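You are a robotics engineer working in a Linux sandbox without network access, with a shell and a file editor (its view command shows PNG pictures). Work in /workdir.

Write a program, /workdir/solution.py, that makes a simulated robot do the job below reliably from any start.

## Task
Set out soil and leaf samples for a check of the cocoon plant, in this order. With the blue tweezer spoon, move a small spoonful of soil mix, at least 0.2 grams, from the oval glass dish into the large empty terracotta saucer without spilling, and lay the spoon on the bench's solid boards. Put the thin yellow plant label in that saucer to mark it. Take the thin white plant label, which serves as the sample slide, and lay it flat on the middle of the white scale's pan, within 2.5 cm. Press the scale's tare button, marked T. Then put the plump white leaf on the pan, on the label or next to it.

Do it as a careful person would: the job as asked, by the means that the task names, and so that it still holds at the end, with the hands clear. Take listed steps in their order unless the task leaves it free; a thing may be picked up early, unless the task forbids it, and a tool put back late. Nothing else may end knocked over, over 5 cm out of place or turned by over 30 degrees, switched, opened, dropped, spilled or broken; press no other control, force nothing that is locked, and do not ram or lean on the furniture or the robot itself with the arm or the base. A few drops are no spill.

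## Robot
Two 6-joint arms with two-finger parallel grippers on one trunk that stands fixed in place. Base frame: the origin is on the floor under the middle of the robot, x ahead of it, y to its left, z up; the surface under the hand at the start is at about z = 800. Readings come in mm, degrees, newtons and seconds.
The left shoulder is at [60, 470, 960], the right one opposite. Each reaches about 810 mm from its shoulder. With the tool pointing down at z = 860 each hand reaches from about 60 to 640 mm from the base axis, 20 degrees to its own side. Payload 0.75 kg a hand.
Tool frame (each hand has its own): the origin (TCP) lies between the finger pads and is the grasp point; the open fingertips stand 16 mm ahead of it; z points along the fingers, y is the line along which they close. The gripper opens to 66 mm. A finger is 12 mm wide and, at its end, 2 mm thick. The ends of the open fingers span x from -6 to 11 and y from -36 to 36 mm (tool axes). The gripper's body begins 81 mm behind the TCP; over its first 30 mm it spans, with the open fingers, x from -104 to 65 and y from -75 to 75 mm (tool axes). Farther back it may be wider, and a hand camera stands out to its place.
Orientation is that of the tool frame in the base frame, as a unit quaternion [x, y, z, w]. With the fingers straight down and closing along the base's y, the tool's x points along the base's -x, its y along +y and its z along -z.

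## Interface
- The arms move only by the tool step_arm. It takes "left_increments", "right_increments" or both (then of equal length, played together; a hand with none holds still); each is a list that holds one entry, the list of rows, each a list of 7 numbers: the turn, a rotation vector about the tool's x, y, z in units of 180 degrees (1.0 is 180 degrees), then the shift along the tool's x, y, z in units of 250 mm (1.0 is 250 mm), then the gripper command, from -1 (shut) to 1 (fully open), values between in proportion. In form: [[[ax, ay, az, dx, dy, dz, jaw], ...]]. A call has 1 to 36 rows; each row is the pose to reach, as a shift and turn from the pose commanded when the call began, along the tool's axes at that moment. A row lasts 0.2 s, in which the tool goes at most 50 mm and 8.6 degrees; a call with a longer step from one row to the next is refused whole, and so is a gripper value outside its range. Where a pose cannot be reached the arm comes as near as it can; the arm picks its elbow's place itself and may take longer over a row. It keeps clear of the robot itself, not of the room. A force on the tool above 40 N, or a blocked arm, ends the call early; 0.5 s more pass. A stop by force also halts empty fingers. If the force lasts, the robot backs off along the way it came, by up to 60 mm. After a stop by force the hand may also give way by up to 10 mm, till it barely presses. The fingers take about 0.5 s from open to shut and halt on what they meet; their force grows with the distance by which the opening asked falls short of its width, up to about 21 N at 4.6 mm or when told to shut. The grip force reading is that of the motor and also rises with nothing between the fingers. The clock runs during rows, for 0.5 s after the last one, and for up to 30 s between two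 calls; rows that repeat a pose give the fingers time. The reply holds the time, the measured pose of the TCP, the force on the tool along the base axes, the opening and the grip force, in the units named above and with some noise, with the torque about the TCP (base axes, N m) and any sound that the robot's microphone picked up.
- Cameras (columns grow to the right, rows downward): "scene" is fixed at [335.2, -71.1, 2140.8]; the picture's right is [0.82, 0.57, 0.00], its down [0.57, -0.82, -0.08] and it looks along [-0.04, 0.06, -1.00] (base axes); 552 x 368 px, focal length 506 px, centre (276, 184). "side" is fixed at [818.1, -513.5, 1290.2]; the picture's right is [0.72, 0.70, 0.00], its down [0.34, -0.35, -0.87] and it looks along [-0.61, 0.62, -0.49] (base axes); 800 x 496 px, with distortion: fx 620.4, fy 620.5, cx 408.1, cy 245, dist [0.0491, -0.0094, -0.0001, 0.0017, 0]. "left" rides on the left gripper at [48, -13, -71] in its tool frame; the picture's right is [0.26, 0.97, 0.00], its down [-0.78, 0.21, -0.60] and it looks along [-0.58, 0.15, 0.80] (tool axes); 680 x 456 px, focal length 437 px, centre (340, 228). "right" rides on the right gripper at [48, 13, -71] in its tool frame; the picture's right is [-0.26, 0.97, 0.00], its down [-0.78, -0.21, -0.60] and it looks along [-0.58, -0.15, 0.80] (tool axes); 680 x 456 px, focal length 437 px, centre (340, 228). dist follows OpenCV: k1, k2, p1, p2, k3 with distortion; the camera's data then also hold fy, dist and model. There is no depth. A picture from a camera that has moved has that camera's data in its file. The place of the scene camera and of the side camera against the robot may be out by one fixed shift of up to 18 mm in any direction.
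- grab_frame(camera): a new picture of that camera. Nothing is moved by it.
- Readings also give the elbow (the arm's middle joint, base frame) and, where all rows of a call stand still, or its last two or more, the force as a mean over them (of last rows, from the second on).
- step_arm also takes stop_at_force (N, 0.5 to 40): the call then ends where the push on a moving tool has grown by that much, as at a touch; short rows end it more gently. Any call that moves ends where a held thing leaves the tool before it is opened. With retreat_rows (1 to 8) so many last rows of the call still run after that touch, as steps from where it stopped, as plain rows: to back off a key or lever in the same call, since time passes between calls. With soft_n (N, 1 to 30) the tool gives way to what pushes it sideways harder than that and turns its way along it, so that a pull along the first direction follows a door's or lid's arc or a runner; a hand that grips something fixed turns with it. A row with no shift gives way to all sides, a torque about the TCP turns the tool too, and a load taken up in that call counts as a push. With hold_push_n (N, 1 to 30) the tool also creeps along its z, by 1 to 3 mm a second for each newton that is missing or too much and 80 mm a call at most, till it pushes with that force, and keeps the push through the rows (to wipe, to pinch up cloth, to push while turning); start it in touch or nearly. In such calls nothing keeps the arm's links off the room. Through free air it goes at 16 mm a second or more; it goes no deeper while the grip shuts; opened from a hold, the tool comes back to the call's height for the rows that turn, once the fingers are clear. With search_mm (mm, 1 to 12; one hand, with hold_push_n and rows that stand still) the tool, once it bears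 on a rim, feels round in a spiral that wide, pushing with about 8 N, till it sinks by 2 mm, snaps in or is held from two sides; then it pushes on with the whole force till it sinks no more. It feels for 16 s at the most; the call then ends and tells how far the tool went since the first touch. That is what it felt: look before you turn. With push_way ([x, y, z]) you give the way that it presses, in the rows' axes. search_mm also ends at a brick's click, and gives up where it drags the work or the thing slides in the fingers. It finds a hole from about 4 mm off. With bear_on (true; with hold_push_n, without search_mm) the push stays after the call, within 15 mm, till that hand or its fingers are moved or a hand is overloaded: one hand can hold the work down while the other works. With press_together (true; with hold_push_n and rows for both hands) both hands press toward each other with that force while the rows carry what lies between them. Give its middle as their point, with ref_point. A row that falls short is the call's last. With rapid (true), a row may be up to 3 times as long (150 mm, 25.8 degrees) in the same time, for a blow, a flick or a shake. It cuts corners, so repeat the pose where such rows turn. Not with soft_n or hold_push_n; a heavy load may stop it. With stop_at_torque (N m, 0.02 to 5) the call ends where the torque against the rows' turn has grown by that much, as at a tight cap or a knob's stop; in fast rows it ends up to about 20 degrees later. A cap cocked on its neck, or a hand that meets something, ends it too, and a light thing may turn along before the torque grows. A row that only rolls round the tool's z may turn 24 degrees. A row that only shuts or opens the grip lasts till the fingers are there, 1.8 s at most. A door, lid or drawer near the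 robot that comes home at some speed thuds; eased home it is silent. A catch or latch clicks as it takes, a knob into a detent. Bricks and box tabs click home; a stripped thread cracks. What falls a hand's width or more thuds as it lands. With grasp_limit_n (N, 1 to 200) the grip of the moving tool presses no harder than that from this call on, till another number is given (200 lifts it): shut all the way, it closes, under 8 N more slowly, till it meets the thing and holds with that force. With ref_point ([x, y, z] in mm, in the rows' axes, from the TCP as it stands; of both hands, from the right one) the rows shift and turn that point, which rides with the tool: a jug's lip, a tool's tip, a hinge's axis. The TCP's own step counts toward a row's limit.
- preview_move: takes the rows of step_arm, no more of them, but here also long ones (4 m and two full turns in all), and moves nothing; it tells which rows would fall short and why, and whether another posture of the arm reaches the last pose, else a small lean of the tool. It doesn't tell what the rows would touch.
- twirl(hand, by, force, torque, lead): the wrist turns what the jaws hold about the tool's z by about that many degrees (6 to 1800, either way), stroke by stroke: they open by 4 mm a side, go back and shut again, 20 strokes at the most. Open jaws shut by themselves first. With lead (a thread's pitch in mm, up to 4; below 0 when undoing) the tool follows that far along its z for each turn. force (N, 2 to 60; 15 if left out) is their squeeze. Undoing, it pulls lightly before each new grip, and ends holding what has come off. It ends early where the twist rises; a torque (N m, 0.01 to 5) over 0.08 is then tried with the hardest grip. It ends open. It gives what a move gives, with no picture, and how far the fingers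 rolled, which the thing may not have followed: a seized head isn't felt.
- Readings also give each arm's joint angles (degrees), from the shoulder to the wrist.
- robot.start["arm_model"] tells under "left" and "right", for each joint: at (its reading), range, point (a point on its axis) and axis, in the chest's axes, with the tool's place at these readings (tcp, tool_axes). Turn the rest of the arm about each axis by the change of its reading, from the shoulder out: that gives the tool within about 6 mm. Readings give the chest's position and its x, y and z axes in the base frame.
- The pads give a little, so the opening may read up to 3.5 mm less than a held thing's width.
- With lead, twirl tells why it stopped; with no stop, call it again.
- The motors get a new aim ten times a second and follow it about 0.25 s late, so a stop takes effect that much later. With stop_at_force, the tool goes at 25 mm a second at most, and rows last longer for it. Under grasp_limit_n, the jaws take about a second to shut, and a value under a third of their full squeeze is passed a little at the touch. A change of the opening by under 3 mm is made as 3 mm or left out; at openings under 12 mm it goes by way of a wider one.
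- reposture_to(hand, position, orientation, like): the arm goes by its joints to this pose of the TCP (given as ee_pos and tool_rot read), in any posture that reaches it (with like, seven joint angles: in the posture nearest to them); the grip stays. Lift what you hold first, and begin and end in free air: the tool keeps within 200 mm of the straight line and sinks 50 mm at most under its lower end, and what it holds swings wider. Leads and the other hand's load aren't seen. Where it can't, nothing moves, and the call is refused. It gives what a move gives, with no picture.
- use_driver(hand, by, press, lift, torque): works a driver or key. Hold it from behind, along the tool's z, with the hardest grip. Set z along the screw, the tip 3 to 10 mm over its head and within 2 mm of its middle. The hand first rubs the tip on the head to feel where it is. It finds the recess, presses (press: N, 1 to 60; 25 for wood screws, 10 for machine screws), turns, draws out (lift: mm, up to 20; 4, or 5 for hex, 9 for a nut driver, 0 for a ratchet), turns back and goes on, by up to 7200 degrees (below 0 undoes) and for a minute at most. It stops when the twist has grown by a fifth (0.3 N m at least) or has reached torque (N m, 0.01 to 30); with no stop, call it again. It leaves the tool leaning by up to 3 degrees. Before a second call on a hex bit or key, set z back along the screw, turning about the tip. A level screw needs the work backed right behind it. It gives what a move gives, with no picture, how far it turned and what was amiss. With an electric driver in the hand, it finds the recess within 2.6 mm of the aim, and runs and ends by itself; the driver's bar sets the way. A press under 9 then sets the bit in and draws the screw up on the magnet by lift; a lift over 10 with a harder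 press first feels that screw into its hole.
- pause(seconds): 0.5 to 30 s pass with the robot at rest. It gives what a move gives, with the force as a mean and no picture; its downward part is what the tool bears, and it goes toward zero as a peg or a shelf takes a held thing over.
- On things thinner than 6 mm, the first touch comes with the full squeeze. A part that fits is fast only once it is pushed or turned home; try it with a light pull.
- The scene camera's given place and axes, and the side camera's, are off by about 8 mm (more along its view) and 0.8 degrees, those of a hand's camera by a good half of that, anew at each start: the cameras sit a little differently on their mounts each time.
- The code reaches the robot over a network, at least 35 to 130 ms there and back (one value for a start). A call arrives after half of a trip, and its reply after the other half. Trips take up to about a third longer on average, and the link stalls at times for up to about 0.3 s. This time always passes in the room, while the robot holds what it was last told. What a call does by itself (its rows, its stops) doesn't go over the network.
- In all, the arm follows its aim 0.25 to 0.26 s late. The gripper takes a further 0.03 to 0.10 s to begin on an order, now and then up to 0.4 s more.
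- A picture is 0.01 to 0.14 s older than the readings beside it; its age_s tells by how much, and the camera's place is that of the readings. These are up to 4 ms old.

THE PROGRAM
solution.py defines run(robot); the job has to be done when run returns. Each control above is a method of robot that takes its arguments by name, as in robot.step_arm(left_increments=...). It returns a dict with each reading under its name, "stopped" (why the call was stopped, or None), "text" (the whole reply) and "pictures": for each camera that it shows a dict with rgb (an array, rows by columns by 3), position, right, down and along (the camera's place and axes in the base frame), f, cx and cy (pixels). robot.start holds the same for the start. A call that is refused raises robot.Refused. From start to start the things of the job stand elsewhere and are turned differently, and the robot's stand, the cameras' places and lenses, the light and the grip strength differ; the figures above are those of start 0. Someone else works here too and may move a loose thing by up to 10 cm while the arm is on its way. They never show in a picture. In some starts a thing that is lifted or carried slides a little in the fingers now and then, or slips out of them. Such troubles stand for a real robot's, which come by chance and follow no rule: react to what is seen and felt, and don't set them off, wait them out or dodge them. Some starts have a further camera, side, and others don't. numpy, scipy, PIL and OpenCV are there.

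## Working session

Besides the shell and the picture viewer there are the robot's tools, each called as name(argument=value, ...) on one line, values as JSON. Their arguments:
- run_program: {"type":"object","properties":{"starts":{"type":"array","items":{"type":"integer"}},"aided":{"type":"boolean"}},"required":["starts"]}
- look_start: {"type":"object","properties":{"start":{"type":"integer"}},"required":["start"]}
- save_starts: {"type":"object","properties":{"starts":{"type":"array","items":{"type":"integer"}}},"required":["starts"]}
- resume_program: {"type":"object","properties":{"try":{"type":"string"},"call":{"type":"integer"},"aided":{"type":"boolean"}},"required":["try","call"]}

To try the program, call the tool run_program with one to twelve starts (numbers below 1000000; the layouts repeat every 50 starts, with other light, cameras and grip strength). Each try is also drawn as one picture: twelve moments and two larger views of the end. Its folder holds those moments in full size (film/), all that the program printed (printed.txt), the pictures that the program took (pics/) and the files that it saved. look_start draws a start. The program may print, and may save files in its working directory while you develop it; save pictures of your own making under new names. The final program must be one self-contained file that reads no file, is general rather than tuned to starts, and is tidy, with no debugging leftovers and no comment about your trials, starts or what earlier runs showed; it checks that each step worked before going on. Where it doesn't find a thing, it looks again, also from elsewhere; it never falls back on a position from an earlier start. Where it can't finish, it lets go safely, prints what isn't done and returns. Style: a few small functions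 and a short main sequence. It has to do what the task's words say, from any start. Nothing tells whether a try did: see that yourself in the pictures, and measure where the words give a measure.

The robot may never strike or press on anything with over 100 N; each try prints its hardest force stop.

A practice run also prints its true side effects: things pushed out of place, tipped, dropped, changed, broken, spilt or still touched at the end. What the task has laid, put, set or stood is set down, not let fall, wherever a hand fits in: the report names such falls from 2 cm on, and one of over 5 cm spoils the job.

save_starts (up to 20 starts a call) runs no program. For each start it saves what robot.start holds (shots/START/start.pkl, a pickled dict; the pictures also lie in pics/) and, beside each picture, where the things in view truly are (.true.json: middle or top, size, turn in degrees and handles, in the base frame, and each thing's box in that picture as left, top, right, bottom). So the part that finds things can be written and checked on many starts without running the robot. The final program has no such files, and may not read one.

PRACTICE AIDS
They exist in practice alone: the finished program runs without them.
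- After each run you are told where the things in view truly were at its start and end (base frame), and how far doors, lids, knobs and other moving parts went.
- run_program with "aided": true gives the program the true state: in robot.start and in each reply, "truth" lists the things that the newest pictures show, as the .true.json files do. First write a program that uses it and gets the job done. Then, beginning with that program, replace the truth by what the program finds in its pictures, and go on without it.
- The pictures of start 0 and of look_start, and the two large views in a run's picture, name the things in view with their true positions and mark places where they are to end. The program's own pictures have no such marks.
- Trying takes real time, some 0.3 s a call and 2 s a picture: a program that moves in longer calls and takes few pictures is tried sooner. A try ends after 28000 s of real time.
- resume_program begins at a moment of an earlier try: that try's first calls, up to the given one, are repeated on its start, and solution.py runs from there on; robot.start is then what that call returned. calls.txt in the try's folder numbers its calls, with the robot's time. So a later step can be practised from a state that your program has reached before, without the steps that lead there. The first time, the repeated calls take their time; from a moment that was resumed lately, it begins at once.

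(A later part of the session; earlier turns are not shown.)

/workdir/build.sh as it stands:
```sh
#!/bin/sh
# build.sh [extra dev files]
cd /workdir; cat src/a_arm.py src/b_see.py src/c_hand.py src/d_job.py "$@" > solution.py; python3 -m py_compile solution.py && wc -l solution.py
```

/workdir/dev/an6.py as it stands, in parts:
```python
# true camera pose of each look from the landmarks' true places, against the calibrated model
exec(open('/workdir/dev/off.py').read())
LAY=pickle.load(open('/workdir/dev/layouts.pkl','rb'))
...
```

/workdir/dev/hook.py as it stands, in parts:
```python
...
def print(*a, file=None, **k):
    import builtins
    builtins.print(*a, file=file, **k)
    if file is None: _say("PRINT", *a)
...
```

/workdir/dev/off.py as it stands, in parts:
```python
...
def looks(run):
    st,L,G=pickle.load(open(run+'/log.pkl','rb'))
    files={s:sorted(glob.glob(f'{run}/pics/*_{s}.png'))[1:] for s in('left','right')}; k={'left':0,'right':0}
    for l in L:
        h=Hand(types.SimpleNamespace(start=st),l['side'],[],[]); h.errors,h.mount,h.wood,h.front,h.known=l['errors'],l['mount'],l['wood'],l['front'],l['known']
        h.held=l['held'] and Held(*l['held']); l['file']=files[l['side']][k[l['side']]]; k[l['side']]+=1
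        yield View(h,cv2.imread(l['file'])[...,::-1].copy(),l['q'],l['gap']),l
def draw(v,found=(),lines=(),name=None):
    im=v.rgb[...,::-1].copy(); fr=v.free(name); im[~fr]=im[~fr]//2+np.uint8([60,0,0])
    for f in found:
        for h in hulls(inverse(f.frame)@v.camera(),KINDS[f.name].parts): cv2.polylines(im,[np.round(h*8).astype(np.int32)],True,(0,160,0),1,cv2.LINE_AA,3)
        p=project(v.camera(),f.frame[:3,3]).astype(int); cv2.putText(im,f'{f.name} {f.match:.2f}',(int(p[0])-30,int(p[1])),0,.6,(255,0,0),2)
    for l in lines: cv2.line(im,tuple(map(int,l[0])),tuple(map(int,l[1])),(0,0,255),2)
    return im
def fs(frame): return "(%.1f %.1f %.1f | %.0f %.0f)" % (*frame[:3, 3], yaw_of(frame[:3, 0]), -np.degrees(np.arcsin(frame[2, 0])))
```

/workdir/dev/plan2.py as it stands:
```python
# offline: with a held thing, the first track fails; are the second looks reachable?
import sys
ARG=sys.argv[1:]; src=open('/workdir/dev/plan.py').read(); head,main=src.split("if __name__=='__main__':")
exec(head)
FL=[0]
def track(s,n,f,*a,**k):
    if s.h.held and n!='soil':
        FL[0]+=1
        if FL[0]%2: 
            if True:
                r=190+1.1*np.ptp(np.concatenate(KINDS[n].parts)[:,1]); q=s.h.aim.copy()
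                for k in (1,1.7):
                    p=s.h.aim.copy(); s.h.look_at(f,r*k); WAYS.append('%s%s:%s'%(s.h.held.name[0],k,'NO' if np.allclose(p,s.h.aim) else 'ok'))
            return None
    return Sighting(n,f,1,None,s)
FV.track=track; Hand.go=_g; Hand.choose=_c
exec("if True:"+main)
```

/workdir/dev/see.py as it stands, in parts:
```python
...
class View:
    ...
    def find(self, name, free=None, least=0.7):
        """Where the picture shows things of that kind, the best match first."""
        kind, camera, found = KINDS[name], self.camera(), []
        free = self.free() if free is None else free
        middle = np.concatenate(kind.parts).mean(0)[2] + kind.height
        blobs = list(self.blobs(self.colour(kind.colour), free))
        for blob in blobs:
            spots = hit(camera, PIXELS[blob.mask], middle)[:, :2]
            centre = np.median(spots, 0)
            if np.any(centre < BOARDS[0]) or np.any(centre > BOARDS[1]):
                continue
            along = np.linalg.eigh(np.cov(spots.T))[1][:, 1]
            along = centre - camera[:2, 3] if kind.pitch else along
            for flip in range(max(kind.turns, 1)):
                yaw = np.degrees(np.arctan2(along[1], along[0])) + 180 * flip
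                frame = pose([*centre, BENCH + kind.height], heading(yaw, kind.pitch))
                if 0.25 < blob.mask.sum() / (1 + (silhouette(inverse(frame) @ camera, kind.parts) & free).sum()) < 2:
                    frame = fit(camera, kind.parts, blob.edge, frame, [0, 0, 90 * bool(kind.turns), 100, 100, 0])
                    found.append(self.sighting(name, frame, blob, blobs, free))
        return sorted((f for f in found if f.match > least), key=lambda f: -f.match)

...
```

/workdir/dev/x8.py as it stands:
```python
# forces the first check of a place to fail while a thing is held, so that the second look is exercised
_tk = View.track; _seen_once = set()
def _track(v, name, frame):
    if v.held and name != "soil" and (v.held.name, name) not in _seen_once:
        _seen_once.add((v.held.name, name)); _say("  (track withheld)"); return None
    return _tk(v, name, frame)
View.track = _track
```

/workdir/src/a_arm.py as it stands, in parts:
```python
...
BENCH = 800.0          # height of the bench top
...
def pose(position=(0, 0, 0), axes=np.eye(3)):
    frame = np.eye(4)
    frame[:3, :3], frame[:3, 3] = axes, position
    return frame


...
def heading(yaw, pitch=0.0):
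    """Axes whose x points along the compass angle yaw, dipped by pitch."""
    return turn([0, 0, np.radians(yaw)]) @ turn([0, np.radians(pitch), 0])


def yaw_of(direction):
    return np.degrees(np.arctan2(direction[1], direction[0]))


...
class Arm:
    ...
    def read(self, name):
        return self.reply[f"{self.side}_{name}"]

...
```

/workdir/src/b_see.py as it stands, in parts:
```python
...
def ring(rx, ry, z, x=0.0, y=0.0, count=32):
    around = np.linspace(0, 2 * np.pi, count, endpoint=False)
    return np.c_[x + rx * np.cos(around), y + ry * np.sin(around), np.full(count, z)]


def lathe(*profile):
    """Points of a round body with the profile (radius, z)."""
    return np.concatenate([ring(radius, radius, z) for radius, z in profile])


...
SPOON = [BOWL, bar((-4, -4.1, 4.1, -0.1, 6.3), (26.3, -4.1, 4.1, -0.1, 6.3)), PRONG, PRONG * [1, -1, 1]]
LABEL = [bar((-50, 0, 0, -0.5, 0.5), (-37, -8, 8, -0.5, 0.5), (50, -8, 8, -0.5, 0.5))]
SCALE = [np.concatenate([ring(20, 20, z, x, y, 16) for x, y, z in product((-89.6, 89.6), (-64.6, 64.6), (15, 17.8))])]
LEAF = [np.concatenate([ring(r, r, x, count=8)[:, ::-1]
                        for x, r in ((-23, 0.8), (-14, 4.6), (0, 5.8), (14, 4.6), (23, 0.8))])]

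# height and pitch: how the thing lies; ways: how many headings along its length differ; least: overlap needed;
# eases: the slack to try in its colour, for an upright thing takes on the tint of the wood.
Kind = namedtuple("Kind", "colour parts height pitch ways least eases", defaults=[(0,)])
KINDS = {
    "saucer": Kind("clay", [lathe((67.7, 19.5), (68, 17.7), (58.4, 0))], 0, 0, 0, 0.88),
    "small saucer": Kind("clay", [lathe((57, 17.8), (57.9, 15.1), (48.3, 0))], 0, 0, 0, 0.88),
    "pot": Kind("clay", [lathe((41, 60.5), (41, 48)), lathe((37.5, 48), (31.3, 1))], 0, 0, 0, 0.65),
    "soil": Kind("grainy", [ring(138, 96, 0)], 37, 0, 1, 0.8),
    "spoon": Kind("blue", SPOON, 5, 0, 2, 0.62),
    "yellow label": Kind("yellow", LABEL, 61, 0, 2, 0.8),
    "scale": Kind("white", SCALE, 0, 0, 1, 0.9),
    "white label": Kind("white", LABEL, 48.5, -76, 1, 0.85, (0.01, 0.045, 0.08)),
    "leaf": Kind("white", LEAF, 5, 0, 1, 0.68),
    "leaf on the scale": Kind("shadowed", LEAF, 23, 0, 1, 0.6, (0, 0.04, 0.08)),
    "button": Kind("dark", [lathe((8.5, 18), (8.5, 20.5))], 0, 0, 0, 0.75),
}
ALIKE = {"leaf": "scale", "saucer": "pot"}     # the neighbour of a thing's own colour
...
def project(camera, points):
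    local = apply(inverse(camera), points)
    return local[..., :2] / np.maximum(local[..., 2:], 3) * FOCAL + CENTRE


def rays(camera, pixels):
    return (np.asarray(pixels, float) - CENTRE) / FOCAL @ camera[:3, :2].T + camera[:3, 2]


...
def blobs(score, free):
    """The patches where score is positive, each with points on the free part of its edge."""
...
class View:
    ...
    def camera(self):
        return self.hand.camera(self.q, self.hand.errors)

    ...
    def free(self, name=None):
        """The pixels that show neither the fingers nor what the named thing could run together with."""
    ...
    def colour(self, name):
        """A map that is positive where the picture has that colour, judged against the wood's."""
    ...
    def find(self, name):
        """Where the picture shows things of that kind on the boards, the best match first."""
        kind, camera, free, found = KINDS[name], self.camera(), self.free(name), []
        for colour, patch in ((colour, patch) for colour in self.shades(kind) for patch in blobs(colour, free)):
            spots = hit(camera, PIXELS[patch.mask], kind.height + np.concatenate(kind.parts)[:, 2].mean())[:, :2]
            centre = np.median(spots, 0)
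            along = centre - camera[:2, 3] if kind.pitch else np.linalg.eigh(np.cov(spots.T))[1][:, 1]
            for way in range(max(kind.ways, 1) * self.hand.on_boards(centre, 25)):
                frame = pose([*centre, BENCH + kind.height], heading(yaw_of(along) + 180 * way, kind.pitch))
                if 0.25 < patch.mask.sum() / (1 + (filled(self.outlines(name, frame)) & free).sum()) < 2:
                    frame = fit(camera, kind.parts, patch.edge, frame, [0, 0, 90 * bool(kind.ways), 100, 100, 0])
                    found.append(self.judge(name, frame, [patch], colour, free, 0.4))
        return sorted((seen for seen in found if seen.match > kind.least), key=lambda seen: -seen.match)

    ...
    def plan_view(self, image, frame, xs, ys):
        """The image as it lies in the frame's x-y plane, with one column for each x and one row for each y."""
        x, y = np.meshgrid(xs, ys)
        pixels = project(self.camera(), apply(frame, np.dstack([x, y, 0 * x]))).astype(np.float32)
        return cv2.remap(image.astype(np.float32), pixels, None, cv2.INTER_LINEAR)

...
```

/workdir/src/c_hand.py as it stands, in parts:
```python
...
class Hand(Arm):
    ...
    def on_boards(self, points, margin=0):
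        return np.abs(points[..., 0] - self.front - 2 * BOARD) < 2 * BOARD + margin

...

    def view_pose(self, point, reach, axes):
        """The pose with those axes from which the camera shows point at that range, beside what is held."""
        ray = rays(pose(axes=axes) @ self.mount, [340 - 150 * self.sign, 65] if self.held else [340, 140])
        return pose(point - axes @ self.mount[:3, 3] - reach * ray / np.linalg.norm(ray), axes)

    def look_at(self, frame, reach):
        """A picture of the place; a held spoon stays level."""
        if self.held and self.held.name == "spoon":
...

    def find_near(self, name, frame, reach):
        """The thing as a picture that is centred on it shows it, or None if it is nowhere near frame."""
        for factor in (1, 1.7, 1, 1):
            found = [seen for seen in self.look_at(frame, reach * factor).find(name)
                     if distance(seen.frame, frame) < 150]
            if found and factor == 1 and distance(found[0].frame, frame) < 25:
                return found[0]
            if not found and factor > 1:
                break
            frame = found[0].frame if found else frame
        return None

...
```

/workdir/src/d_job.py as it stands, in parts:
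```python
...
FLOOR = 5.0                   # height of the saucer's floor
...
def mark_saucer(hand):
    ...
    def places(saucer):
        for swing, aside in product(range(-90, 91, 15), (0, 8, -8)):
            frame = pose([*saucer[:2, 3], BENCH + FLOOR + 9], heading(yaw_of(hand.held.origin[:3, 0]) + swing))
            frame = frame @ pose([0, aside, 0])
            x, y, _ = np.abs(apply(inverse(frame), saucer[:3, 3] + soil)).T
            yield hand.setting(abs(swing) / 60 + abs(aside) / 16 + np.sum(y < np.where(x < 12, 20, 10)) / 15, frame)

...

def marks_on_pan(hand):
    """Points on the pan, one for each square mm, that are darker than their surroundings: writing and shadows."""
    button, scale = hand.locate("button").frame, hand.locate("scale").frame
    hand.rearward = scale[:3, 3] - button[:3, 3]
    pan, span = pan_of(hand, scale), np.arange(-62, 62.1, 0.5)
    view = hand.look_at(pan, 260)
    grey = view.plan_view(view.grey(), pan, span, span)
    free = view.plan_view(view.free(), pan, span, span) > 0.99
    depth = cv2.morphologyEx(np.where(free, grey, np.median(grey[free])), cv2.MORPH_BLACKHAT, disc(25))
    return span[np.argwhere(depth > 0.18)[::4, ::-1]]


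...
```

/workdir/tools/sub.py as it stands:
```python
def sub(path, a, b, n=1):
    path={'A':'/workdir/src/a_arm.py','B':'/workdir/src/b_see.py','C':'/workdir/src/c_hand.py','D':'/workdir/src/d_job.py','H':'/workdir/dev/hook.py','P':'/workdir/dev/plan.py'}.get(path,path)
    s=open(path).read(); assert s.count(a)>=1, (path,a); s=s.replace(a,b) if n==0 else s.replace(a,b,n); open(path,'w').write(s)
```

run_program(starts=[838,1199,1232], aided=true)

```text
start 838: the program ran to its end; ended at 821 s after 417 calls; force stops 0; side effects: none; picture: runs/033_start838/film.png
truly, at the start (base frame, mm): tweezer spoon middle [335.0, -208.0, 805.0], turned 88.0 degrees; oval glass dish middle [410.0, 45.0, 826.0], turned 0.0 degrees; pot saucer middle [430.0, -160.0, 810.0], turned -90.0 degrees; potting bench top [460.0, 0.0, 800.0], turned -90.0 degrees; plant label middle [570.0, -130.0, 861.0], turned 0.0 degrees; plant label middle [576.0, 220.0, 848.0], turned 0.0 degrees; kitchen scale pan top [408.0, 290.0, 818.0], turned -90.0 degrees; kitchen scale tare button middle [304.0, 235.0, 819.0], slid to -0.0 (shut 0.0, open 2.0); cocoon plant leaf middle [544.0, 245.0, 805.0], turned 63.0 degrees; sprung prong of the tweezer spoon middle [327.0, -236.0, 805.0], turned to -0.0 degrees (shut 0.0, open 15.0); kitchen scale middle [390.0, 290.0, 809.0], turned -90.0 degrees; little terracotta pot middle [570.0, -130.0, 830.0], turned -90.0 degrees; shrivelled leaf middle [543.0, -232.0, 803.0], turned -55.0 degrees; little terracotta pot middle [620.0, 220.0, 830.0], turned -90.0 degrees
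truly, at the end (base frame, mm): tweezer spoon middle [336.0, -209.0, 805.0], turned 99.0 degrees; oval glass dish middle [410.0, 45.0, 826.0], turned 0.0 degrees; pot saucer middle [430.0, -160.0, 810.0], turned -90.0 degrees; potting bench top [460.0, 0.0, 800.0], turned -90.0 degrees; plant label middle [427.0, -168.0, 805.0], turned -3.0 degrees; plant label middle [529.0, 213.0, 800.0], turned 3.0 degrees; kitchen scale pan top [408.0, 290.0, 818.0], turned -90.0 degrees; kitchen scale tare button middle [304.0, 235.0, 819.0], slid to -0.0 (shut 0.0, open 2.0); cocoon plant leaf middle [543.0, 244.0, 805.0], turned 64.0 degrees; kitchen scale middle [390.0, 290.0, 809.0], turned -90.0 degrees; sprung prong of the tweezer spoon middle [334.0, -238.0, 805.0], turned to -0.0 degrees (shut 0.0, open 15.0); cream glazed pot middle [575.0, -385.0, 858.0], turned -90.0 degrees; lid middle [600.0, 555.0, 894.0], turned -90.0 degrees; shrivelled leaf middle [543.0, -232.0, 803.0], turned -55.0 degrees; pebble cup middle [575.0, -545.0, 838.0], turned -90.0 degrees; fertiliser jar middle [600.0, 555.0, 849.0], turned -90.0 degrees
truly, parts that move: kitchen scale tare button slides from 0 (shut) to 2 (open) mm: -0 at the start, -0 to -0 on the way, -0 at the end; sprung prong of the tweezer spoon turns from 0 (shut) to 15 (open) degrees: -0 at the start, -0 to -0 on the way, -0 at the end; tool drawer slides from 0 (shut) to 320 (open) mm: 0 at the start, 0 to 0 on the way, 0 at the end; cloth drawer slides from 0 (shut) to 320 (open) mm: 0 at the start, 0 to 0 on the way, 0 at the end
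lay_slide: the scale was not found
lay_slide: the white label was not found
lay_slide: the white label was not found
lay_slide: the white label was not found
lay_slide: the white label was not found
Not done: white label onto the pan, tare, leaf onto the pan

start 1199: the program ran to its end; ended at 611 s after 318 calls; force stops 0; side effects: none; picture: runs/033_start1199/film.png
truly, at the start (base frame, mm): tweezer spoon middle [351.0, -216.0, 805.0], turned 84.0 degrees; oval glass dish middle [460.0, -5.0, 826.0], turned 0.0 degrees; pot saucer middle [466.0, -247.0, 810.0], turned -85.0 degrees; potting bench top [510.0, -50.0, 800.0], turned -90.0 degrees; plant label middle [620.0, -180.0, 861.0], turned 0.0 degrees; plant label middle [626.0, 170.0, 848.0], turned 0.0 degrees; kitchen scale pan top [458.0, 240.0, 818.0], turned -90.0 degrees; kitchen scale tare button middle [354.0, 185.0, 819.0], slid to -0.0 (shut 0.0, open 2.0); cocoon plant leaf middle [577.0, 370.0, 805.0], turned 45.0 degrees; kitchen scale middle [440.0, 240.0, 809.0], turned -90.0 degrees; sprung prong of the tweezer spoon middle [342.0, -243.0, 805.0], turned to -0.0 degrees (shut 0.0, open 15.0); little terracotta pot middle [670.0, 170.0, 830.0], turned -90.0 degrees; little terracotta pot middle [620.0, -180.0, 830.0], turned -90.0 degrees; shrivelled leaf middle [593.0, -282.0, 803.0], turned -55.0 degrees
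truly, at the end (base frame, mm): tweezer spoon middle [353.0, -216.0, 805.0], turned 99.0 degrees; oval glass dish middle [460.0, -5.0, 826.0], turned 0.0 degrees; pot saucer middle [466.0, -243.0, 810.0], turned -86.0 degrees; potting bench top [510.0, -50.0, 800.0], turned -90.0 degrees; plant label middle [463.0, -258.0, 806.0], turned 1.0 degrees; plant label middle [457.0, 239.0, 818.0], turned 12.0 degrees; kitchen scale pan top [458.0, 240.0, 818.0], turned -90.0 degrees; kitchen scale tare button middle [354.0, 185.0, 819.0], slid to -0.0 (shut 0.0, open 2.0); cocoon plant leaf middle [453.0, 259.0, 823.0], turned 10.0 degrees; sprung prong of the tweezer spoon middle [351.0, -244.0, 805.0], turned to -0.0 degrees (shut 0.0, open 15.0); kitchen scale middle [440.0, 240.0, 809.0], turned -90.0 degrees; cream glazed pot middle [625.0, -435.0, 858.0], turned -90.0 degrees; shrivelled leaf middle [593.0, -282.0, 803.0], turned -55.0 degrees; lid middle [650.0, 505.0, 894.0], turned -90.0 degrees; fertiliser jar middle [650.0, 505.0, 849.0], turned -90.0 degrees; little terracotta pot middle [620.0, -180.0, 830.0], turned -90.0 degrees
truly, parts that move: kitchen scale tare button slides from 0 (shut) to 2 (open) mm: -0 at the start, -0 to 2 on the way, -0 at the end; sprung prong of the tweezer spoon turns from 0 (shut) to 15 (open) degrees: -0 at the start, -0 to -0 on the way, -0 at the end; tool drawer slides from 0 (shut) to 320 (open) mm: 0 at the start, 0 to 0 on the way, 0 at the end
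lay_slide: the scale was not found
add_leaf: the scale was not found
All done.

start 1232: the program ran to its end; ended at 615 s after 318 calls; force stops 0; side effects: none; picture: runs/033_start1232/film.png
truly, at the start (base frame, mm): tweezer spoon middle [343.0, -173.0, 805.0], turned 55.0 degrees; oval glass dish middle [460.0, 45.0, 826.0], turned 0.0 degrees; pot saucer middle [490.0, -192.0, 810.0], turned 84.0 degrees; potting bench top [510.0, 0.0, 800.0], turned -90.0 degrees; plant label middle [620.0, -130.0, 861.0], turned 0.0 degrees; plant label middle [626.0, 220.0, 848.0], turned 0.0 degrees; kitchen scale pan top [458.0, 290.0, 818.0], turned -90.0 degrees; kitchen scale tare button middle [354.0, 235.0, 819.0], slid to -0.0 (shut 0.0, open 2.0); cocoon plant leaf middle [581.0, 415.0, 805.0], turned 41.0 degrees; sprung prong of the tweezer spoon middle [322.0, -192.0, 805.0], turned to -0.0 degrees (shut 0.0, open 15.0); kitchen scale middle [440.0, 290.0, 809.0], turned -90.0 degrees; little terracotta pot middle [620.0, -130.0, 830.0], turned -90.0 degrees; tool drawer middle [466.0, 0.0, 705.0], slid to 0.0 (shut 0.0, open 320.0); shrivelled leaf middle [593.0, -232.0, 803.0], turned -55.0 degrees; little terracotta pot middle [670.0, 220.0, 830.0], turned -90.0 degrees; cream glazed pot middle [625.0, -385.0, 858.0], turned -90.0 degrees
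truly, at the end (base frame, mm): tweezer spoon middle [350.0, -172.0, 805.0], turned 98.0 degrees; oval glass dish middle [460.0, 45.0, 826.0], turned 0.0 degrees; pot saucer middle [490.0, -192.0, 810.0], turned 84.0 degrees; potting bench top [510.0, 0.0, 800.0], turned -90.0 degrees; plant label middle [489.0, -202.0, 809.0], turned -1.0 degrees; plant label middle [457.0, 287.0, 818.0], turned 4.0 degrees; kitchen scale pan top [458.0, 290.0, 818.0], turned -90.0 degrees; kitchen scale tare button middle [354.0, 235.0, 819.0], slid to -0.0 (shut 0.0, open 2.0); cocoon plant leaf middle [457.0, 309.0, 823.0], turned 3.0 degrees; kitchen scale middle [440.0, 290.0, 809.0], turned -90.0 degrees; sprung prong of the tweezer spoon middle [347.0, -200.0, 805.0], turned to -0.0 degrees (shut 0.0, open 15.0); cream glazed pot middle [625.0, -385.0, 858.0], turned -90.0 degrees; lid middle [650.0, 555.0, 894.0], turned -90.0 degrees; shrivelled leaf middle [593.0, -232.0, 803.0], turned -55.0 degrees; cloth drawer middle [467.0, -533.0, 705.0], slid to 0.0 (shut 0.0, open 320.0); pebble cup middle [625.0, -545.0, 838.0], turned -90.0 degrees
truly, parts that move: kitchen scale tare button slides from 0 (shut) to 2 (open) mm: -0 at the start, -0 to 1.3 on the way, -0 at the end; sprung prong of the tweezer spoon turns from 0 (shut) to 15 (open) degrees: -0 at the start, -0 to -0 on the way, -0 at the end; tool drawer slides from 0 (shut) to 320 (open) mm: 0 at the start, 0 to 0 on the way, 0 at the end; label drawer slides from 0 (shut) to 320 (open) mm: -0 at the start, -0 to -0 on the way, -0 at the end; cloth drawer slides from 0 (shut) to 320 (open) mm: 0 at the start, 0 to 0 on the way, 0 at the end
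lay_slide: the scale was not found
add_leaf: the scale was not found
All done.
```

```bash
cd /workdir && cat > /tmp/a.py <<'E'
exec(open('/workdir/dev/off.py').read())
ims=[]
for run in ('runs/033_start838','runs/033_start1199','runs/033_start1232'):
  got=set()
  for v,l in looks(run):
    if v.held and 'look_at' in l['by'] and v.held.name not in got:
        got.add(v.held.name)
        name='saucer' if l['side']=='right' else 'scale'
        K=KINDS[name]; KINDS[name]=K._replace(least=0); f=v.find(name); KINDS[name]=K
        print(run[-4:],l['n'],v.held.name,name,[(fs(s.frame),round(s.match,2)) for s in f[:2]],fs(l['known'][name]))
        im=draw(v,f[:1],name=name)
        for p in blobs(v.colour(K.colour),v.free(name)):
            for e in p.edge: cv2.circle(im,tuple(map(int,e)),2,(0,255,255),-1)
        ims.append(cv2.resize(im,None,fx=.66,fy=.66))
ims=ims[:9]
cv2.imwrite('view/a.png',np.vstack([np.hstack(ims[k:k+3]) for k in (0,3,6)]))
E
python3 /tmp/a.py; grep -n -B6 -A3 "~ pot saucer" runs/033_start1199/dev.txt | cut -c1-170
```

```text
t838 51 spoon saucer [('(431.8 -155.0 800.0 | 84 -0)', np.float64(0.98))] (431.8 -158.5 800.0 | 66 -0)
t838 90 yellow label saucer [('(432.1 -158.5 800.0 | 108 -0)', np.float64(0.99))] (431.4 -158.9 800.0 | 84 -0)
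t838 140 white label scale [('(389.5 315.5 800.0 | 90 -0)', np.float64(0.98))] (391.3 291.1 800.0 | -180 -0)
1199 49 spoon saucer [('(460.3 -246.6 800.0 | 83 -0)', np.float64(0.97))] (459.6 -245.5 800.0 | 49 -0)
1199 95 yellow label saucer [('(460.2 -246.0 800.0 | 98 -0)', np.float64(1.0))] (459.5 -245.0 800.0 | 56 -0)
1199 150 white label scale [('(418.8 215.9 800.0 | 90 -0)', np.float64(0.72))] (451.6 240.9 800.0 | -180 -0)
1199 249 leaf scale [('(430.5 216.0 800.0 | 90 -0)', np.float64(0.73))] (451.8 240.4 800.0 | -180 -0)
1232 66 spoon saucer [('(489.3 -189.5 800.0 | 84 -0)', np.float64(0.98))] (489.5 -192.5 800.0 | 95 -0)
1232 109 yellow label saucer [('(489.9 -192.6 800.0 | 107 -0)', np.float64(0.99))] (489.7 -192.9 800.0 | 99 -0)
1232 160 white label scale [('(404.2 262.7 800.0 | 90 -0)', np.float64(0.75))] (427.2 288.8 800.0 | -180 -0)
1232 253 leaf scale [('(407.4 262.3 800.0 | 90 -0)', np.float64(0.73))] (426.7 289.5 800.0 | -180 -0)
45-[95 200s]       held yellow label [ 0.1 -6.1  2.4] yaw/tilt 29.0 25 exp (444.0 -354.2 1023.9 | 30 25) gap 16.0
46-[95 200s] locate saucer (460.2 -246.0 800.0 | 98 -0) m1.00 true [466.0, -247.0, 810.0] y-85.0 t0
47-[95 200s]   way cost 0.5 room 46 z axis [ 0.41 -0.   -0.91]
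48-[97 204s]       held yellow label [ 1.4 -3.6  0.5] yaw/tilt 0.0 0 exp (461.5 -255.4 845.5 | 0 -0) gap 16.0
49-[97 204s]   track saucer (460.1 -244.9 800.0 | 99 -0) m0.95 d1.1 true [466.0, -247.0, 810.0] y-85.0 t0
50-[102 211s]   closed in, off by [-0.  -1.   2.7] force [-5.0, -2.8, 12.4]
51:[103 212s]     ~ pot saucer [466.0, -247.0, 810.0] -> [467.0, -243.0, 810.0] -86.0 0
52-[103 212s]   grip 28 -> 27.7 tip [ 458.2 -256.8  808.7]
53-[104 214s] == mark_saucer None
54-[107 219s] locate saucer (460.4 -241.5 800.0 | -153 -0) m0.99 true [466.0, -243.0, 810.0] y-86.0 t0
```

View /workdir/view/a.png

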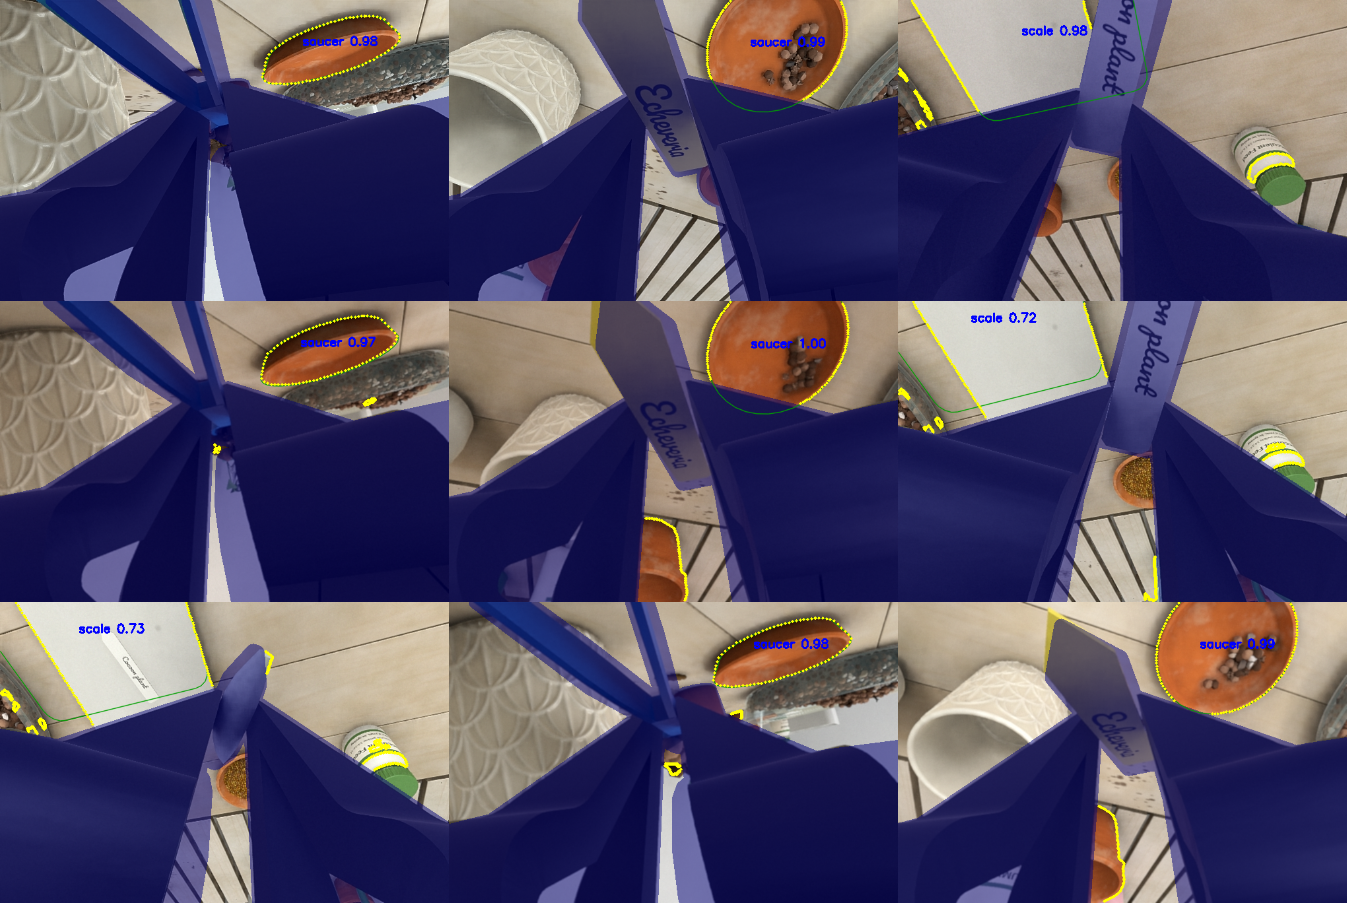

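```bash
cd /workdir && python3 - <<'E'
exec(open('tools/sub.py').read())
sub('C','''    def view_pose(self, point, reach, axes):
        """The pose with those axes from which the camera shows point at that range, beside what is held."""
        ray = rays(pose(axes=axes) @ self.mount, [340 - 150 * self.sign, 65] if self.held else [340, 140])
''','''    def view_pose(self, point, reach, axes):
        """The pose with those axes from which the camera shows point at that range, beside what is held."""
        pixel = [340, 140]
        if self.held:
            pixel = [490, 65] if self.held.name == "spoon" else [340 + 220 * self.sign, 110]
        ray = rays(pose(axes=axes) @ self.mount, pixel)
''')
sub('B','''# height and pitch: how the thing lies; ways: how many headings along its length differ; least: overlap needed;
# eases: the slack to try in its colour, for an upright thing takes on the tint of the wood.
Kind = namedtuple("Kind", "colour parts height pitch ways least eases", defaults=[(0,)])
KINDS = {
    "saucer": Kind("clay", [lathe((67.7, 19.5), (68, 17.7), (58.4, 0))], 0, 0, 0, 0.88),
    "small saucer": Kind("clay", [lathe((57, 17.8), (57.9, 15.1), (48.3, 0))], 0, 0, 0, 0.88),
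    "pot": Kind("clay", [lathe((41, 60.5), (41, 48)), lathe((37.5, 48), (31.3, 1))], 0, 0, 0, 0.65),
    "soil": Kind("grainy", [ring(138, 96, 0)], 37, 0, 1, 0.8),
    "spoon": Kind("blue", SPOON, 5, 0, 2, 0.62),
    "yellow label": Kind("yellow", LABEL, 61, 0, 2, 0.8),
    "scale": Kind("white", SCALE, 0, 0, 1, 0.9),
    "white label": Kind("white", LABEL, 48.5, -76, 1, 0.85, (0.01, 0.045, 0.08)),
    "leaf": Kind("white", LEAF, 5, 0, 1, 0.68),
    "leaf on the scale": Kind("shadowed", LEAF, 23, 0, 1, 0.6, (0, 0.04, 0.08)),
    "button": Kind("dark", [lathe((8.5, 18), (8.5, 20.5))], 0, 0, 0, 0.75),
}''','''# height and pitch: how the thing lies; turns: headings to try against its patch's length, none if it is round;
# least: overlap needed; eases: the slack to try in its colour, for an upright thing takes on the tint of the wood.
Kind = namedtuple("Kind", "colour parts height pitch turns least eases", defaults=[(0,)])
KINDS = {
    "saucer": Kind("clay", [lathe((67.7, 19.5), (68, 17.7), (58.4, 0))], 0, 0, [], 0.88),
    "small saucer": Kind("clay", [lathe((57, 17.8), (57.9, 15.1), (48.3, 0))], 0, 0, [], 0.88),
    "pot": Kind("clay", [lathe((41, 60.5), (41, 48)), lathe((37.5, 48), (31.3, 1))], 0, 0, [], 0.65),
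    "soil": Kind("grainy", [ring(138, 96, 0)], 37, 0, [0], 0.8),
    "spoon": Kind("blue", SPOON, 5, 0, [0, 180], 0.62),
    "yellow label": Kind("yellow", LABEL, 61, 0, [0, 180], 0.8),
    "scale": Kind("white", SCALE, 0, 0, [0, 90], 0.9),
    "white label": Kind("white", LABEL, 48.5, -76, [0], 0.85, (0.01, 0.045, 0.08)),
    "leaf": Kind("white", LEAF, 5, 0, [0], 0.68),
    "leaf on the scale": Kind("shadowed", LEAF, 23, 0, [0], 0.6, (0, 0.04, 0.08)),
    "button": Kind("dark", [lathe((8.5, 18), (8.5, 20.5))], 0, 0, [], 0.75),
}''')
sub('B','''            along = centre - camera[:2, 3] if kind.pitch else np.linalg.eigh(np.cov(spots.T))[1][:, 1]
            for way in range(max(kind.ways, 1) * self.hand.on_boards(centre, 25)):
                frame = pose([*centre, BENCH + kind.height], heading(yaw_of(along) + 180 * way, kind.pitch))
''','''            if not self.hand.on_boards(centre, 25):
                continue
            along = centre - camera[:2, 3] if kind.pitch else np.linalg.eigh(np.cov(spots.T))[1][:, 1]
            for swing in kind.turns or [0]:
                frame = pose([*centre, BENCH + kind.height], heading(yaw_of(along) + swing, kind.pitch))
''')
sub('B','90 * bool(kind.ways)','90 * bool(kind.turns)')
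sub('D','BENCH + FLOOR + 9]','BENCH + FLOOR + 11]')
E
(python3 dev/plan2.py 0 25 30 8 16 > /tmp/q1.txt & python3 dev/plan2.py 32 37 38 49 43 > /tmp/q2.txt; wait); cat /tmp/q1.txt /tmp/q2.txt | grep -v done | cut -c1-200; ./build.sh dev/hook.py dev/x8.py
```

```text
    cream 57 q5 21 q3 55 soil -11 away 94 saucer -11 slide 1 tare -1 leaf 1 | ways s1:ok s1.7:ok y1:ok y1.7:NO w1:ok w1.7:NO l1:ok l1.7:NO | rows 1529 7s
    cream 57 q5 25 q3 50 soil -16 away 85 saucer -12 slide 1 tare -1 leaf 1 | ways s1:ok s1.7:ok y1:ok y1.7:NO w1:ok w1.7:NO l1:ok l1.7:NO | rows 1493 6s
    cream 57 q5 21 q3 55 soil -11 away 85 saucer -11 slide 1 tare -1 leaf -0 | ways s1:ok s1.7:ok y1:ok y1.7:NO w1:ok w1.7:NO l1:ok l1.7:NO | rows 1596 7s
    cream 56 q5 24 q3 51 soil -11 away 77 saucer -11 slide 1 tare -1 leaf 1 | ways s1:ok s1.7:ok y1:ok y1.7:NO w1:ok w1.7:NO l1:ok l1.7:NO | rows 1646 6s
    cream 44 q5 22 q3 49 soil -11 away 118 saucer -11 slide 1 tare -1 leaf -1 | ways s1:ok s1.7:ok y1:ok y1.7:ok w1:ok w1.7:NO l1:ok l1.7:NO | rows 1557 6s
    cream 33 q5 24 q3 49 soil -16 away 87 saucer -12 slide 1 tare -1 leaf 1 | ways s1:ok s1.7:ok y1:ok y1.7:ok w1:ok w1.7:NO l1:ok l1.7:NO | rows 1613 7s
    cream 57 q5 23 q3 50 soil -16 away 112 saucer -12 slide 1 tare -1 leaf 1 | ways s1:ok s1.7:ok y1:ok y1.7:NO w1:ok w1.7:NO l1:ok l1.7:NO | rows 1558 6s
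    cream 57 q5 21 q3 55 soil -11 away 85 saucer -11 slide 1 tare -1 leaf 0 | ways s1:ok s1.7:ok y1:ok y1.7:NO w1:ok w1.7:NO l1:ok l1.7:NO | rows 1514 7s
    cream 62 q5 27 q3 53 soil -11 away 85 saucer -11 slide 1 tare -1 leaf 1 | ways s1:ok s1.7:ok y1:ok y1.7:ok w1:ok w1.7:NO l1:ok l1.7:NO | rows 1530 6s
    cream 44 q5 25 q3 51 soil -11 away 98 saucer -11 slide 1 tare -1 leaf 1 | ways s1:ok s1.7:ok y1:ok y1.7:NO w1:ok w1.7:NO l1:ok l1.7:NO | rows 1517 6s
1303 solution.py
```

run_program(starts=[838,1199,1258], aided=true)

```text
start 838: the program ran to its end; ended at 416 s after 212 calls; force stops 0; side effects: none; picture: runs/034_start838/film.png
truly, at the start (base frame, mm): tweezer spoon middle [335.0, -208.0, 805.0], turned 88.0 degrees; oval glass dish middle [410.0, 45.0, 826.0], turned 0.0 degrees; pot saucer middle [430.0, -160.0, 810.0], turned -90.0 degrees; potting bench top [460.0, 0.0, 800.0], turned -90.0 degrees; plant label middle [570.0, -130.0, 861.0], turned 0.0 degrees; plant label middle [576.0, 220.0, 848.0], turned 0.0 degrees; kitchen scale pan top [408.0, 290.0, 818.0], turned -90.0 degrees; kitchen scale tare button middle [304.0, 235.0, 819.0], slid to -0.0 (shut 0.0, open 2.0); cocoon plant leaf middle [544.0, 245.0, 805.0], turned 63.0 degrees; sprung prong of the tweezer spoon middle [327.0, -236.0, 805.0], turned to -0.0 degrees (shut 0.0, open 15.0); kitchen scale middle [390.0, 290.0, 809.0], turned -90.0 degrees; little terracotta pot middle [570.0, -130.0, 830.0], turned -90.0 degrees; shrivelled leaf middle [543.0, -232.0, 803.0], turned -55.0 degrees; little terracotta pot middle [620.0, 220.0, 830.0], turned -90.0 degrees
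truly, at the end (base frame, mm): tweezer spoon middle [335.0, -210.0, 805.0], turned 99.0 degrees; oval glass dish middle [410.0, 45.0, 826.0], turned 0.0 degrees; pot saucer middle [430.0, -160.0, 810.0], turned -90.0 degrees; potting bench top [460.0, 0.0, 800.0], turned -90.0 degrees; plant label middle [429.0, -167.0, 809.0], turned 15.0 degrees; plant label middle [409.0, 290.0, 818.0], turned 0.0 degrees; kitchen scale pan top [408.0, 290.0, 818.0], turned -90.0 degrees; kitchen scale tare button middle [304.0, 235.0, 819.0], slid to -0.0 (shut 0.0, open 2.0); cocoon plant leaf middle [408.0, 309.0, 823.0], turned -2.0 degrees; kitchen scale middle [390.0, 290.0, 809.0], turned -90.0 degrees; sprung prong of the tweezer spoon middle [333.0, -238.0, 805.0], turned to -0.0 degrees (shut 0.0, open 15.0); cream glazed pot middle [575.0, -385.0, 858.0], turned -90.0 degrees; lid middle [600.0, 555.0, 894.0], turned -90.0 degrees; shrivelled leaf middle [543.0, -232.0, 803.0], turned -55.0 degrees; pebble cup middle [575.0, -545.0, 838.0], turned -90.0 degrees; fertiliser jar middle [600.0, 555.0, 849.0], turned -90.0 degrees
truly, parts that move: kitchen scale tare button slides from 0 (shut) to 2 (open) mm: -0 at the start, -0 to 2 on the way, -0 at the end; sprung prong of the tweezer spoon turns from 0 (shut) to 15 (open) degrees: -0 at the start, -0 to -0 on the way, -0 at the end; tool drawer slides from 0 (shut) to 320 (open) mm: 0 at the start, 0 to 0 on the way, 0 at the end
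All done.

start 1199: the program ran to its end; ended at 454 s after 237 calls; force stops 0; side effects: none; picture: runs/034_start1199/film.png
truly, at the start (base frame, mm): tweezer spoon middle [351.0, -216.0, 805.0], turned 84.0 degrees; oval glass dish middle [460.0, -5.0, 826.0], turned 0.0 degrees; pot saucer middle [466.0, -247.0, 810.0], turned -85.0 degrees; potting bench top [510.0, -50.0, 800.0], turned -90.0 degrees; plant label middle [620.0, -180.0, 861.0], turned 0.0 degrees; plant label middle [626.0, 170.0, 848.0], turned 0.0 degrees; kitchen scale pan top [458.0, 240.0, 818.0], turned -90.0 degrees; kitchen scale tare button middle [354.0, 185.0, 819.0], slid to -0.0 (shut 0.0, open 2.0); cocoon plant leaf middle [577.0, 370.0, 805.0], turned 45.0 degrees; kitchen scale middle [440.0, 240.0, 809.0], turned -90.0 degrees; sprung prong of the tweezer spoon middle [342.0, -243.0, 805.0], turned to -0.0 degrees (shut 0.0, open 15.0); little terracotta pot middle [670.0, 170.0, 830.0], turned -90.0 degrees; little terracotta pot middle [620.0, -180.0, 830.0], turned -90.0 degrees; shrivelled leaf middle [593.0, -282.0, 803.0], turned -55.0 degrees
truly, at the end (base frame, mm): tweezer spoon middle [353.0, -214.0, 805.0], turned 99.0 degrees; oval glass dish middle [460.0, -5.0, 826.0], turned 0.0 degrees; pot saucer middle [466.0, -247.0, 810.0], turned -85.0 degrees; potting bench top [510.0, -50.0, 800.0], turned -90.0 degrees; plant label middle [461.0, -254.0, 805.0], turned -14.0 degrees; plant label middle [466.0, 243.0, 818.0], turned 18.0 degrees; kitchen scale pan top [458.0, 240.0, 818.0], turned -90.0 degrees; kitchen scale tare button middle [354.0, 185.0, 819.0], slid to -0.0 (shut 0.0, open 2.0); cocoon plant leaf middle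 [452.0, 257.0, 823.0], turned 19.0 degrees; sprung prong of the tweezer spoon middle [351.0, -243.0, 805.0], turned to -0.0 degrees (shut 0.0, open 15.0); kitchen scale middle [440.0, 240.0, 809.0], turned -90.0 degrees; cream glazed pot middle [625.0, -435.0, 858.0], turned -90.0 degrees; shrivelled leaf middle [593.0, -282.0, 803.0], turned -55.0 degrees; lid middle [650.0, 505.0, 894.0], turned -90.0 degrees; fertiliser jar middle [650.0, 505.0, 849.0], turned -90.0 degrees; little terracotta pot middle [620.0, -180.0, 830.0], turned -90.0 degrees
truly, parts that move: kitchen scale tare button slides from 0 (shut) to 2 (open) mm: -0 at the start, -0 to 2 on the way, -0 at the end; sprung prong of the tweezer spoon turns from 0 (shut) to 15 (open) degrees: -0 at the start, -0 to -0 on the way, -0 at the end; tool drawer slides from 0 (shut) to 320 (open) mm: 0 at the start, 0 to 0 on the way, 0 at the end
All done.

start 1258: the program ran to its end; ended at 471 s after 236 calls; force stops 0; side effects: none; picture: runs/034_start1258/film.png
truly, at the start (base frame, mm): tweezer spoon middle [275.0, -222.0, 805.0], turned 51.0 degrees; oval glass dish middle [393.0, -30.0, 826.0], turned -1.0 degrees; pot saucer middle [421.0, -283.0, 810.0], turned -91.0 degrees; potting bench top [460.0, -100.0, 800.0], turned -90.0 degrees; plant label middle [570.0, -230.0, 861.0], turned 0.0 degrees; plant label middle [576.0, 120.0, 848.0], turned 0.0 degrees; kitchen scale pan top [408.0, 190.0, 818.0], turned -90.0 degrees; kitchen scale tare button middle [304.0, 135.0, 819.0], slid to -0.0 (shut 0.0, open 2.0); cocoon plant leaf middle [523.0, 143.0, 805.0], turned 83.0 degrees; kitchen scale middle [390.0, 190.0, 809.0], turned -90.0 degrees; sprung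 prong of the tweezer spoon middle [252.0, -239.0, 805.0], turned to -0.0 degrees (shut 0.0, open 15.0); little terracotta pot middle [620.0, 120.0, 830.0], turned -90.0 degrees; little terracotta pot middle [570.0, -230.0, 830.0], turned -90.0 degrees; tool drawer middle [416.0, -100.0, 705.0], slid to 0.0 (shut 0.0, open 320.0); shrivelled leaf middle [543.0, -332.0, 803.0], turned -55.0 degrees; fertiliser saucer middle [625.0, 290.0, 809.0], turned -90.0 degrees
truly, at the end (base frame, mm): tweezer spoon middle [278.0, -224.0, 805.0], turned 98.0 degrees; oval glass dish middle [393.0, -30.0, 826.0], turned -1.0 degrees; pot saucer middle [421.0, -283.0, 810.0], turned -91.0 degrees; potting bench top [460.0, -100.0, 800.0], turned -90.0 degrees; plant label middle [415.0, -292.0, 809.0], turned -11.0 degrees; plant label middle [409.0, 188.0, 818.0], turned -1.0 degrees; kitchen scale pan top [408.0, 190.0, 818.0], turned -90.0 degrees; kitchen scale tare button middle [304.0, 135.0, 819.0], slid to -0.0 (shut 0.0, open 2.0); cocoon plant leaf middle [408.0, 207.0, 823.0], turned 177.0 degrees; sprung prong of the tweezer spoon middle [276.0, -253.0, 805.0], turned to -0.0 degrees (shut 0.0, open 15.0); kitchen scale middle [390.0, 190.0, 809.0], turned -90.0 degrees; lid middle [600.0, 455.0, 894.0], turned -90.0 degrees; shrivelled leaf middle [543.0, -332.0, 803.0], turned -55.0 degrees; cream glazed pot middle [575.0, -485.0, 858.0], turned -90.0 degrees; fertiliser jar middle [600.0, 455.0, 849.0], turned -90.0 degrees; label drawer middle [417.0, 438.0, 705.0], slid to 0.0 (shut 0.0, open 320.0)
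truly, parts that move: kitchen scale tare button slides from 0 (shut) to 2 (open) mm: -0 at the start, -0 to 2 on the way, -0 at the end; sprung prong of the tweezer spoon turns from 0 (shut) to 15 (open) degrees: -0 at the start, -0 to -0 on the way, -0 at the end; tool drawer slides from 0 (shut) to 320 (open) mm: 0 at the start, 0 to 0 on the way, 0 at the end; cloth drawer slides from 0 (shut) to 320 (open) mm: 0 at the start, 0 to 0 on the way, 0 at the end; label drawer slides from 0 (shut) to 320 (open) mm: 0 at the start, 0 to 0 on the way, 0 at the end
All done.
```

```bash
cd /workdir && cat > /tmp/a.py <<'E'
exec(open('/workdir/dev/off.py').read())
rows=[]
for run in ('runs/032_start1043','runs/032_start678','runs/032_start992'):
  ims=[]
  for v,l in looks(run):
    if l['side']=='left' and 'marks_on_pan' in l['by'] and 'find_near' in l['by'] or l['side']=='left' and l['by'][-3:]==['locate','find_near','look_at']:
        if 'button' not in l['known'] : continue
        b=l['known']['button']; p=project(v.camera(),b[:3,3]+[0,0,18])
        if np.linalg.norm(p-[340,140])>60: continue
        f=pose(b[:3,3]+[0,0,18],heading(-90)); xs=np.arange(-100,20,.4); ys=np.arange(30,-30,-.4)
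        im=np.dstack([v.plan_view(v.rgb[...,c],f,xs,ys) for c in (2,1,0)]).clip(0,255).astype(np.uint8)
        cv2.putText(im,f"{run[-4:]} {l['n']}",(3,14),0,.5,(0,0,255),1); ims.append(im)
  rows.append(np.hstack((ims+[0*ims[0]]*5)[:5]))
cv2.imwrite('view/a.png',np.vstack(rows))
E
python3 /tmp/a.py; grep -B6 click runs/032_start1043/dev.txt | cut -c1-150;  grep -B2 click runs/032_start678/dev.txt | cut -c1-150
```

```text
[143 306s] == slide_laid True
[143 306s] == tared False
[145 309s] locate button (308.2 132.4 800.0 | 148 -0) m0.94 true [304.0, 135.0, 819.0] yNone tNone
[145 309s]   way cost 0.0 room 42 z axis [ 0.  0. -1.]
[149 314s]   track button (308.1 132.6 800.0 | 149 -0) m0.94 d0.2 true [304.0, 135.0, 819.0] yNone tNone
[150 316s]   grip 0 -> 0.0 tip [308.8 133.4 844.6]
[155 322s] ['heard: click']
[157 332s]   track button (310.8 135.6 800.0 | 146 -0) m0.94 d0.5 true [304.0, 135.0, 819.0] yNone tNone
[158 333s]   grip 0 -> 0.0 tip [310.7 136.7 844.3]
[160 336s] ['heard: click']Traceback (most recent call last):
  File "/tmp/a.py", line 13, in <module>
    rows.append(np.hstack((ims+[0*ims[0]]*5)[:5]))
                                  ~~~^^^
IndexError: list index out of range
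```

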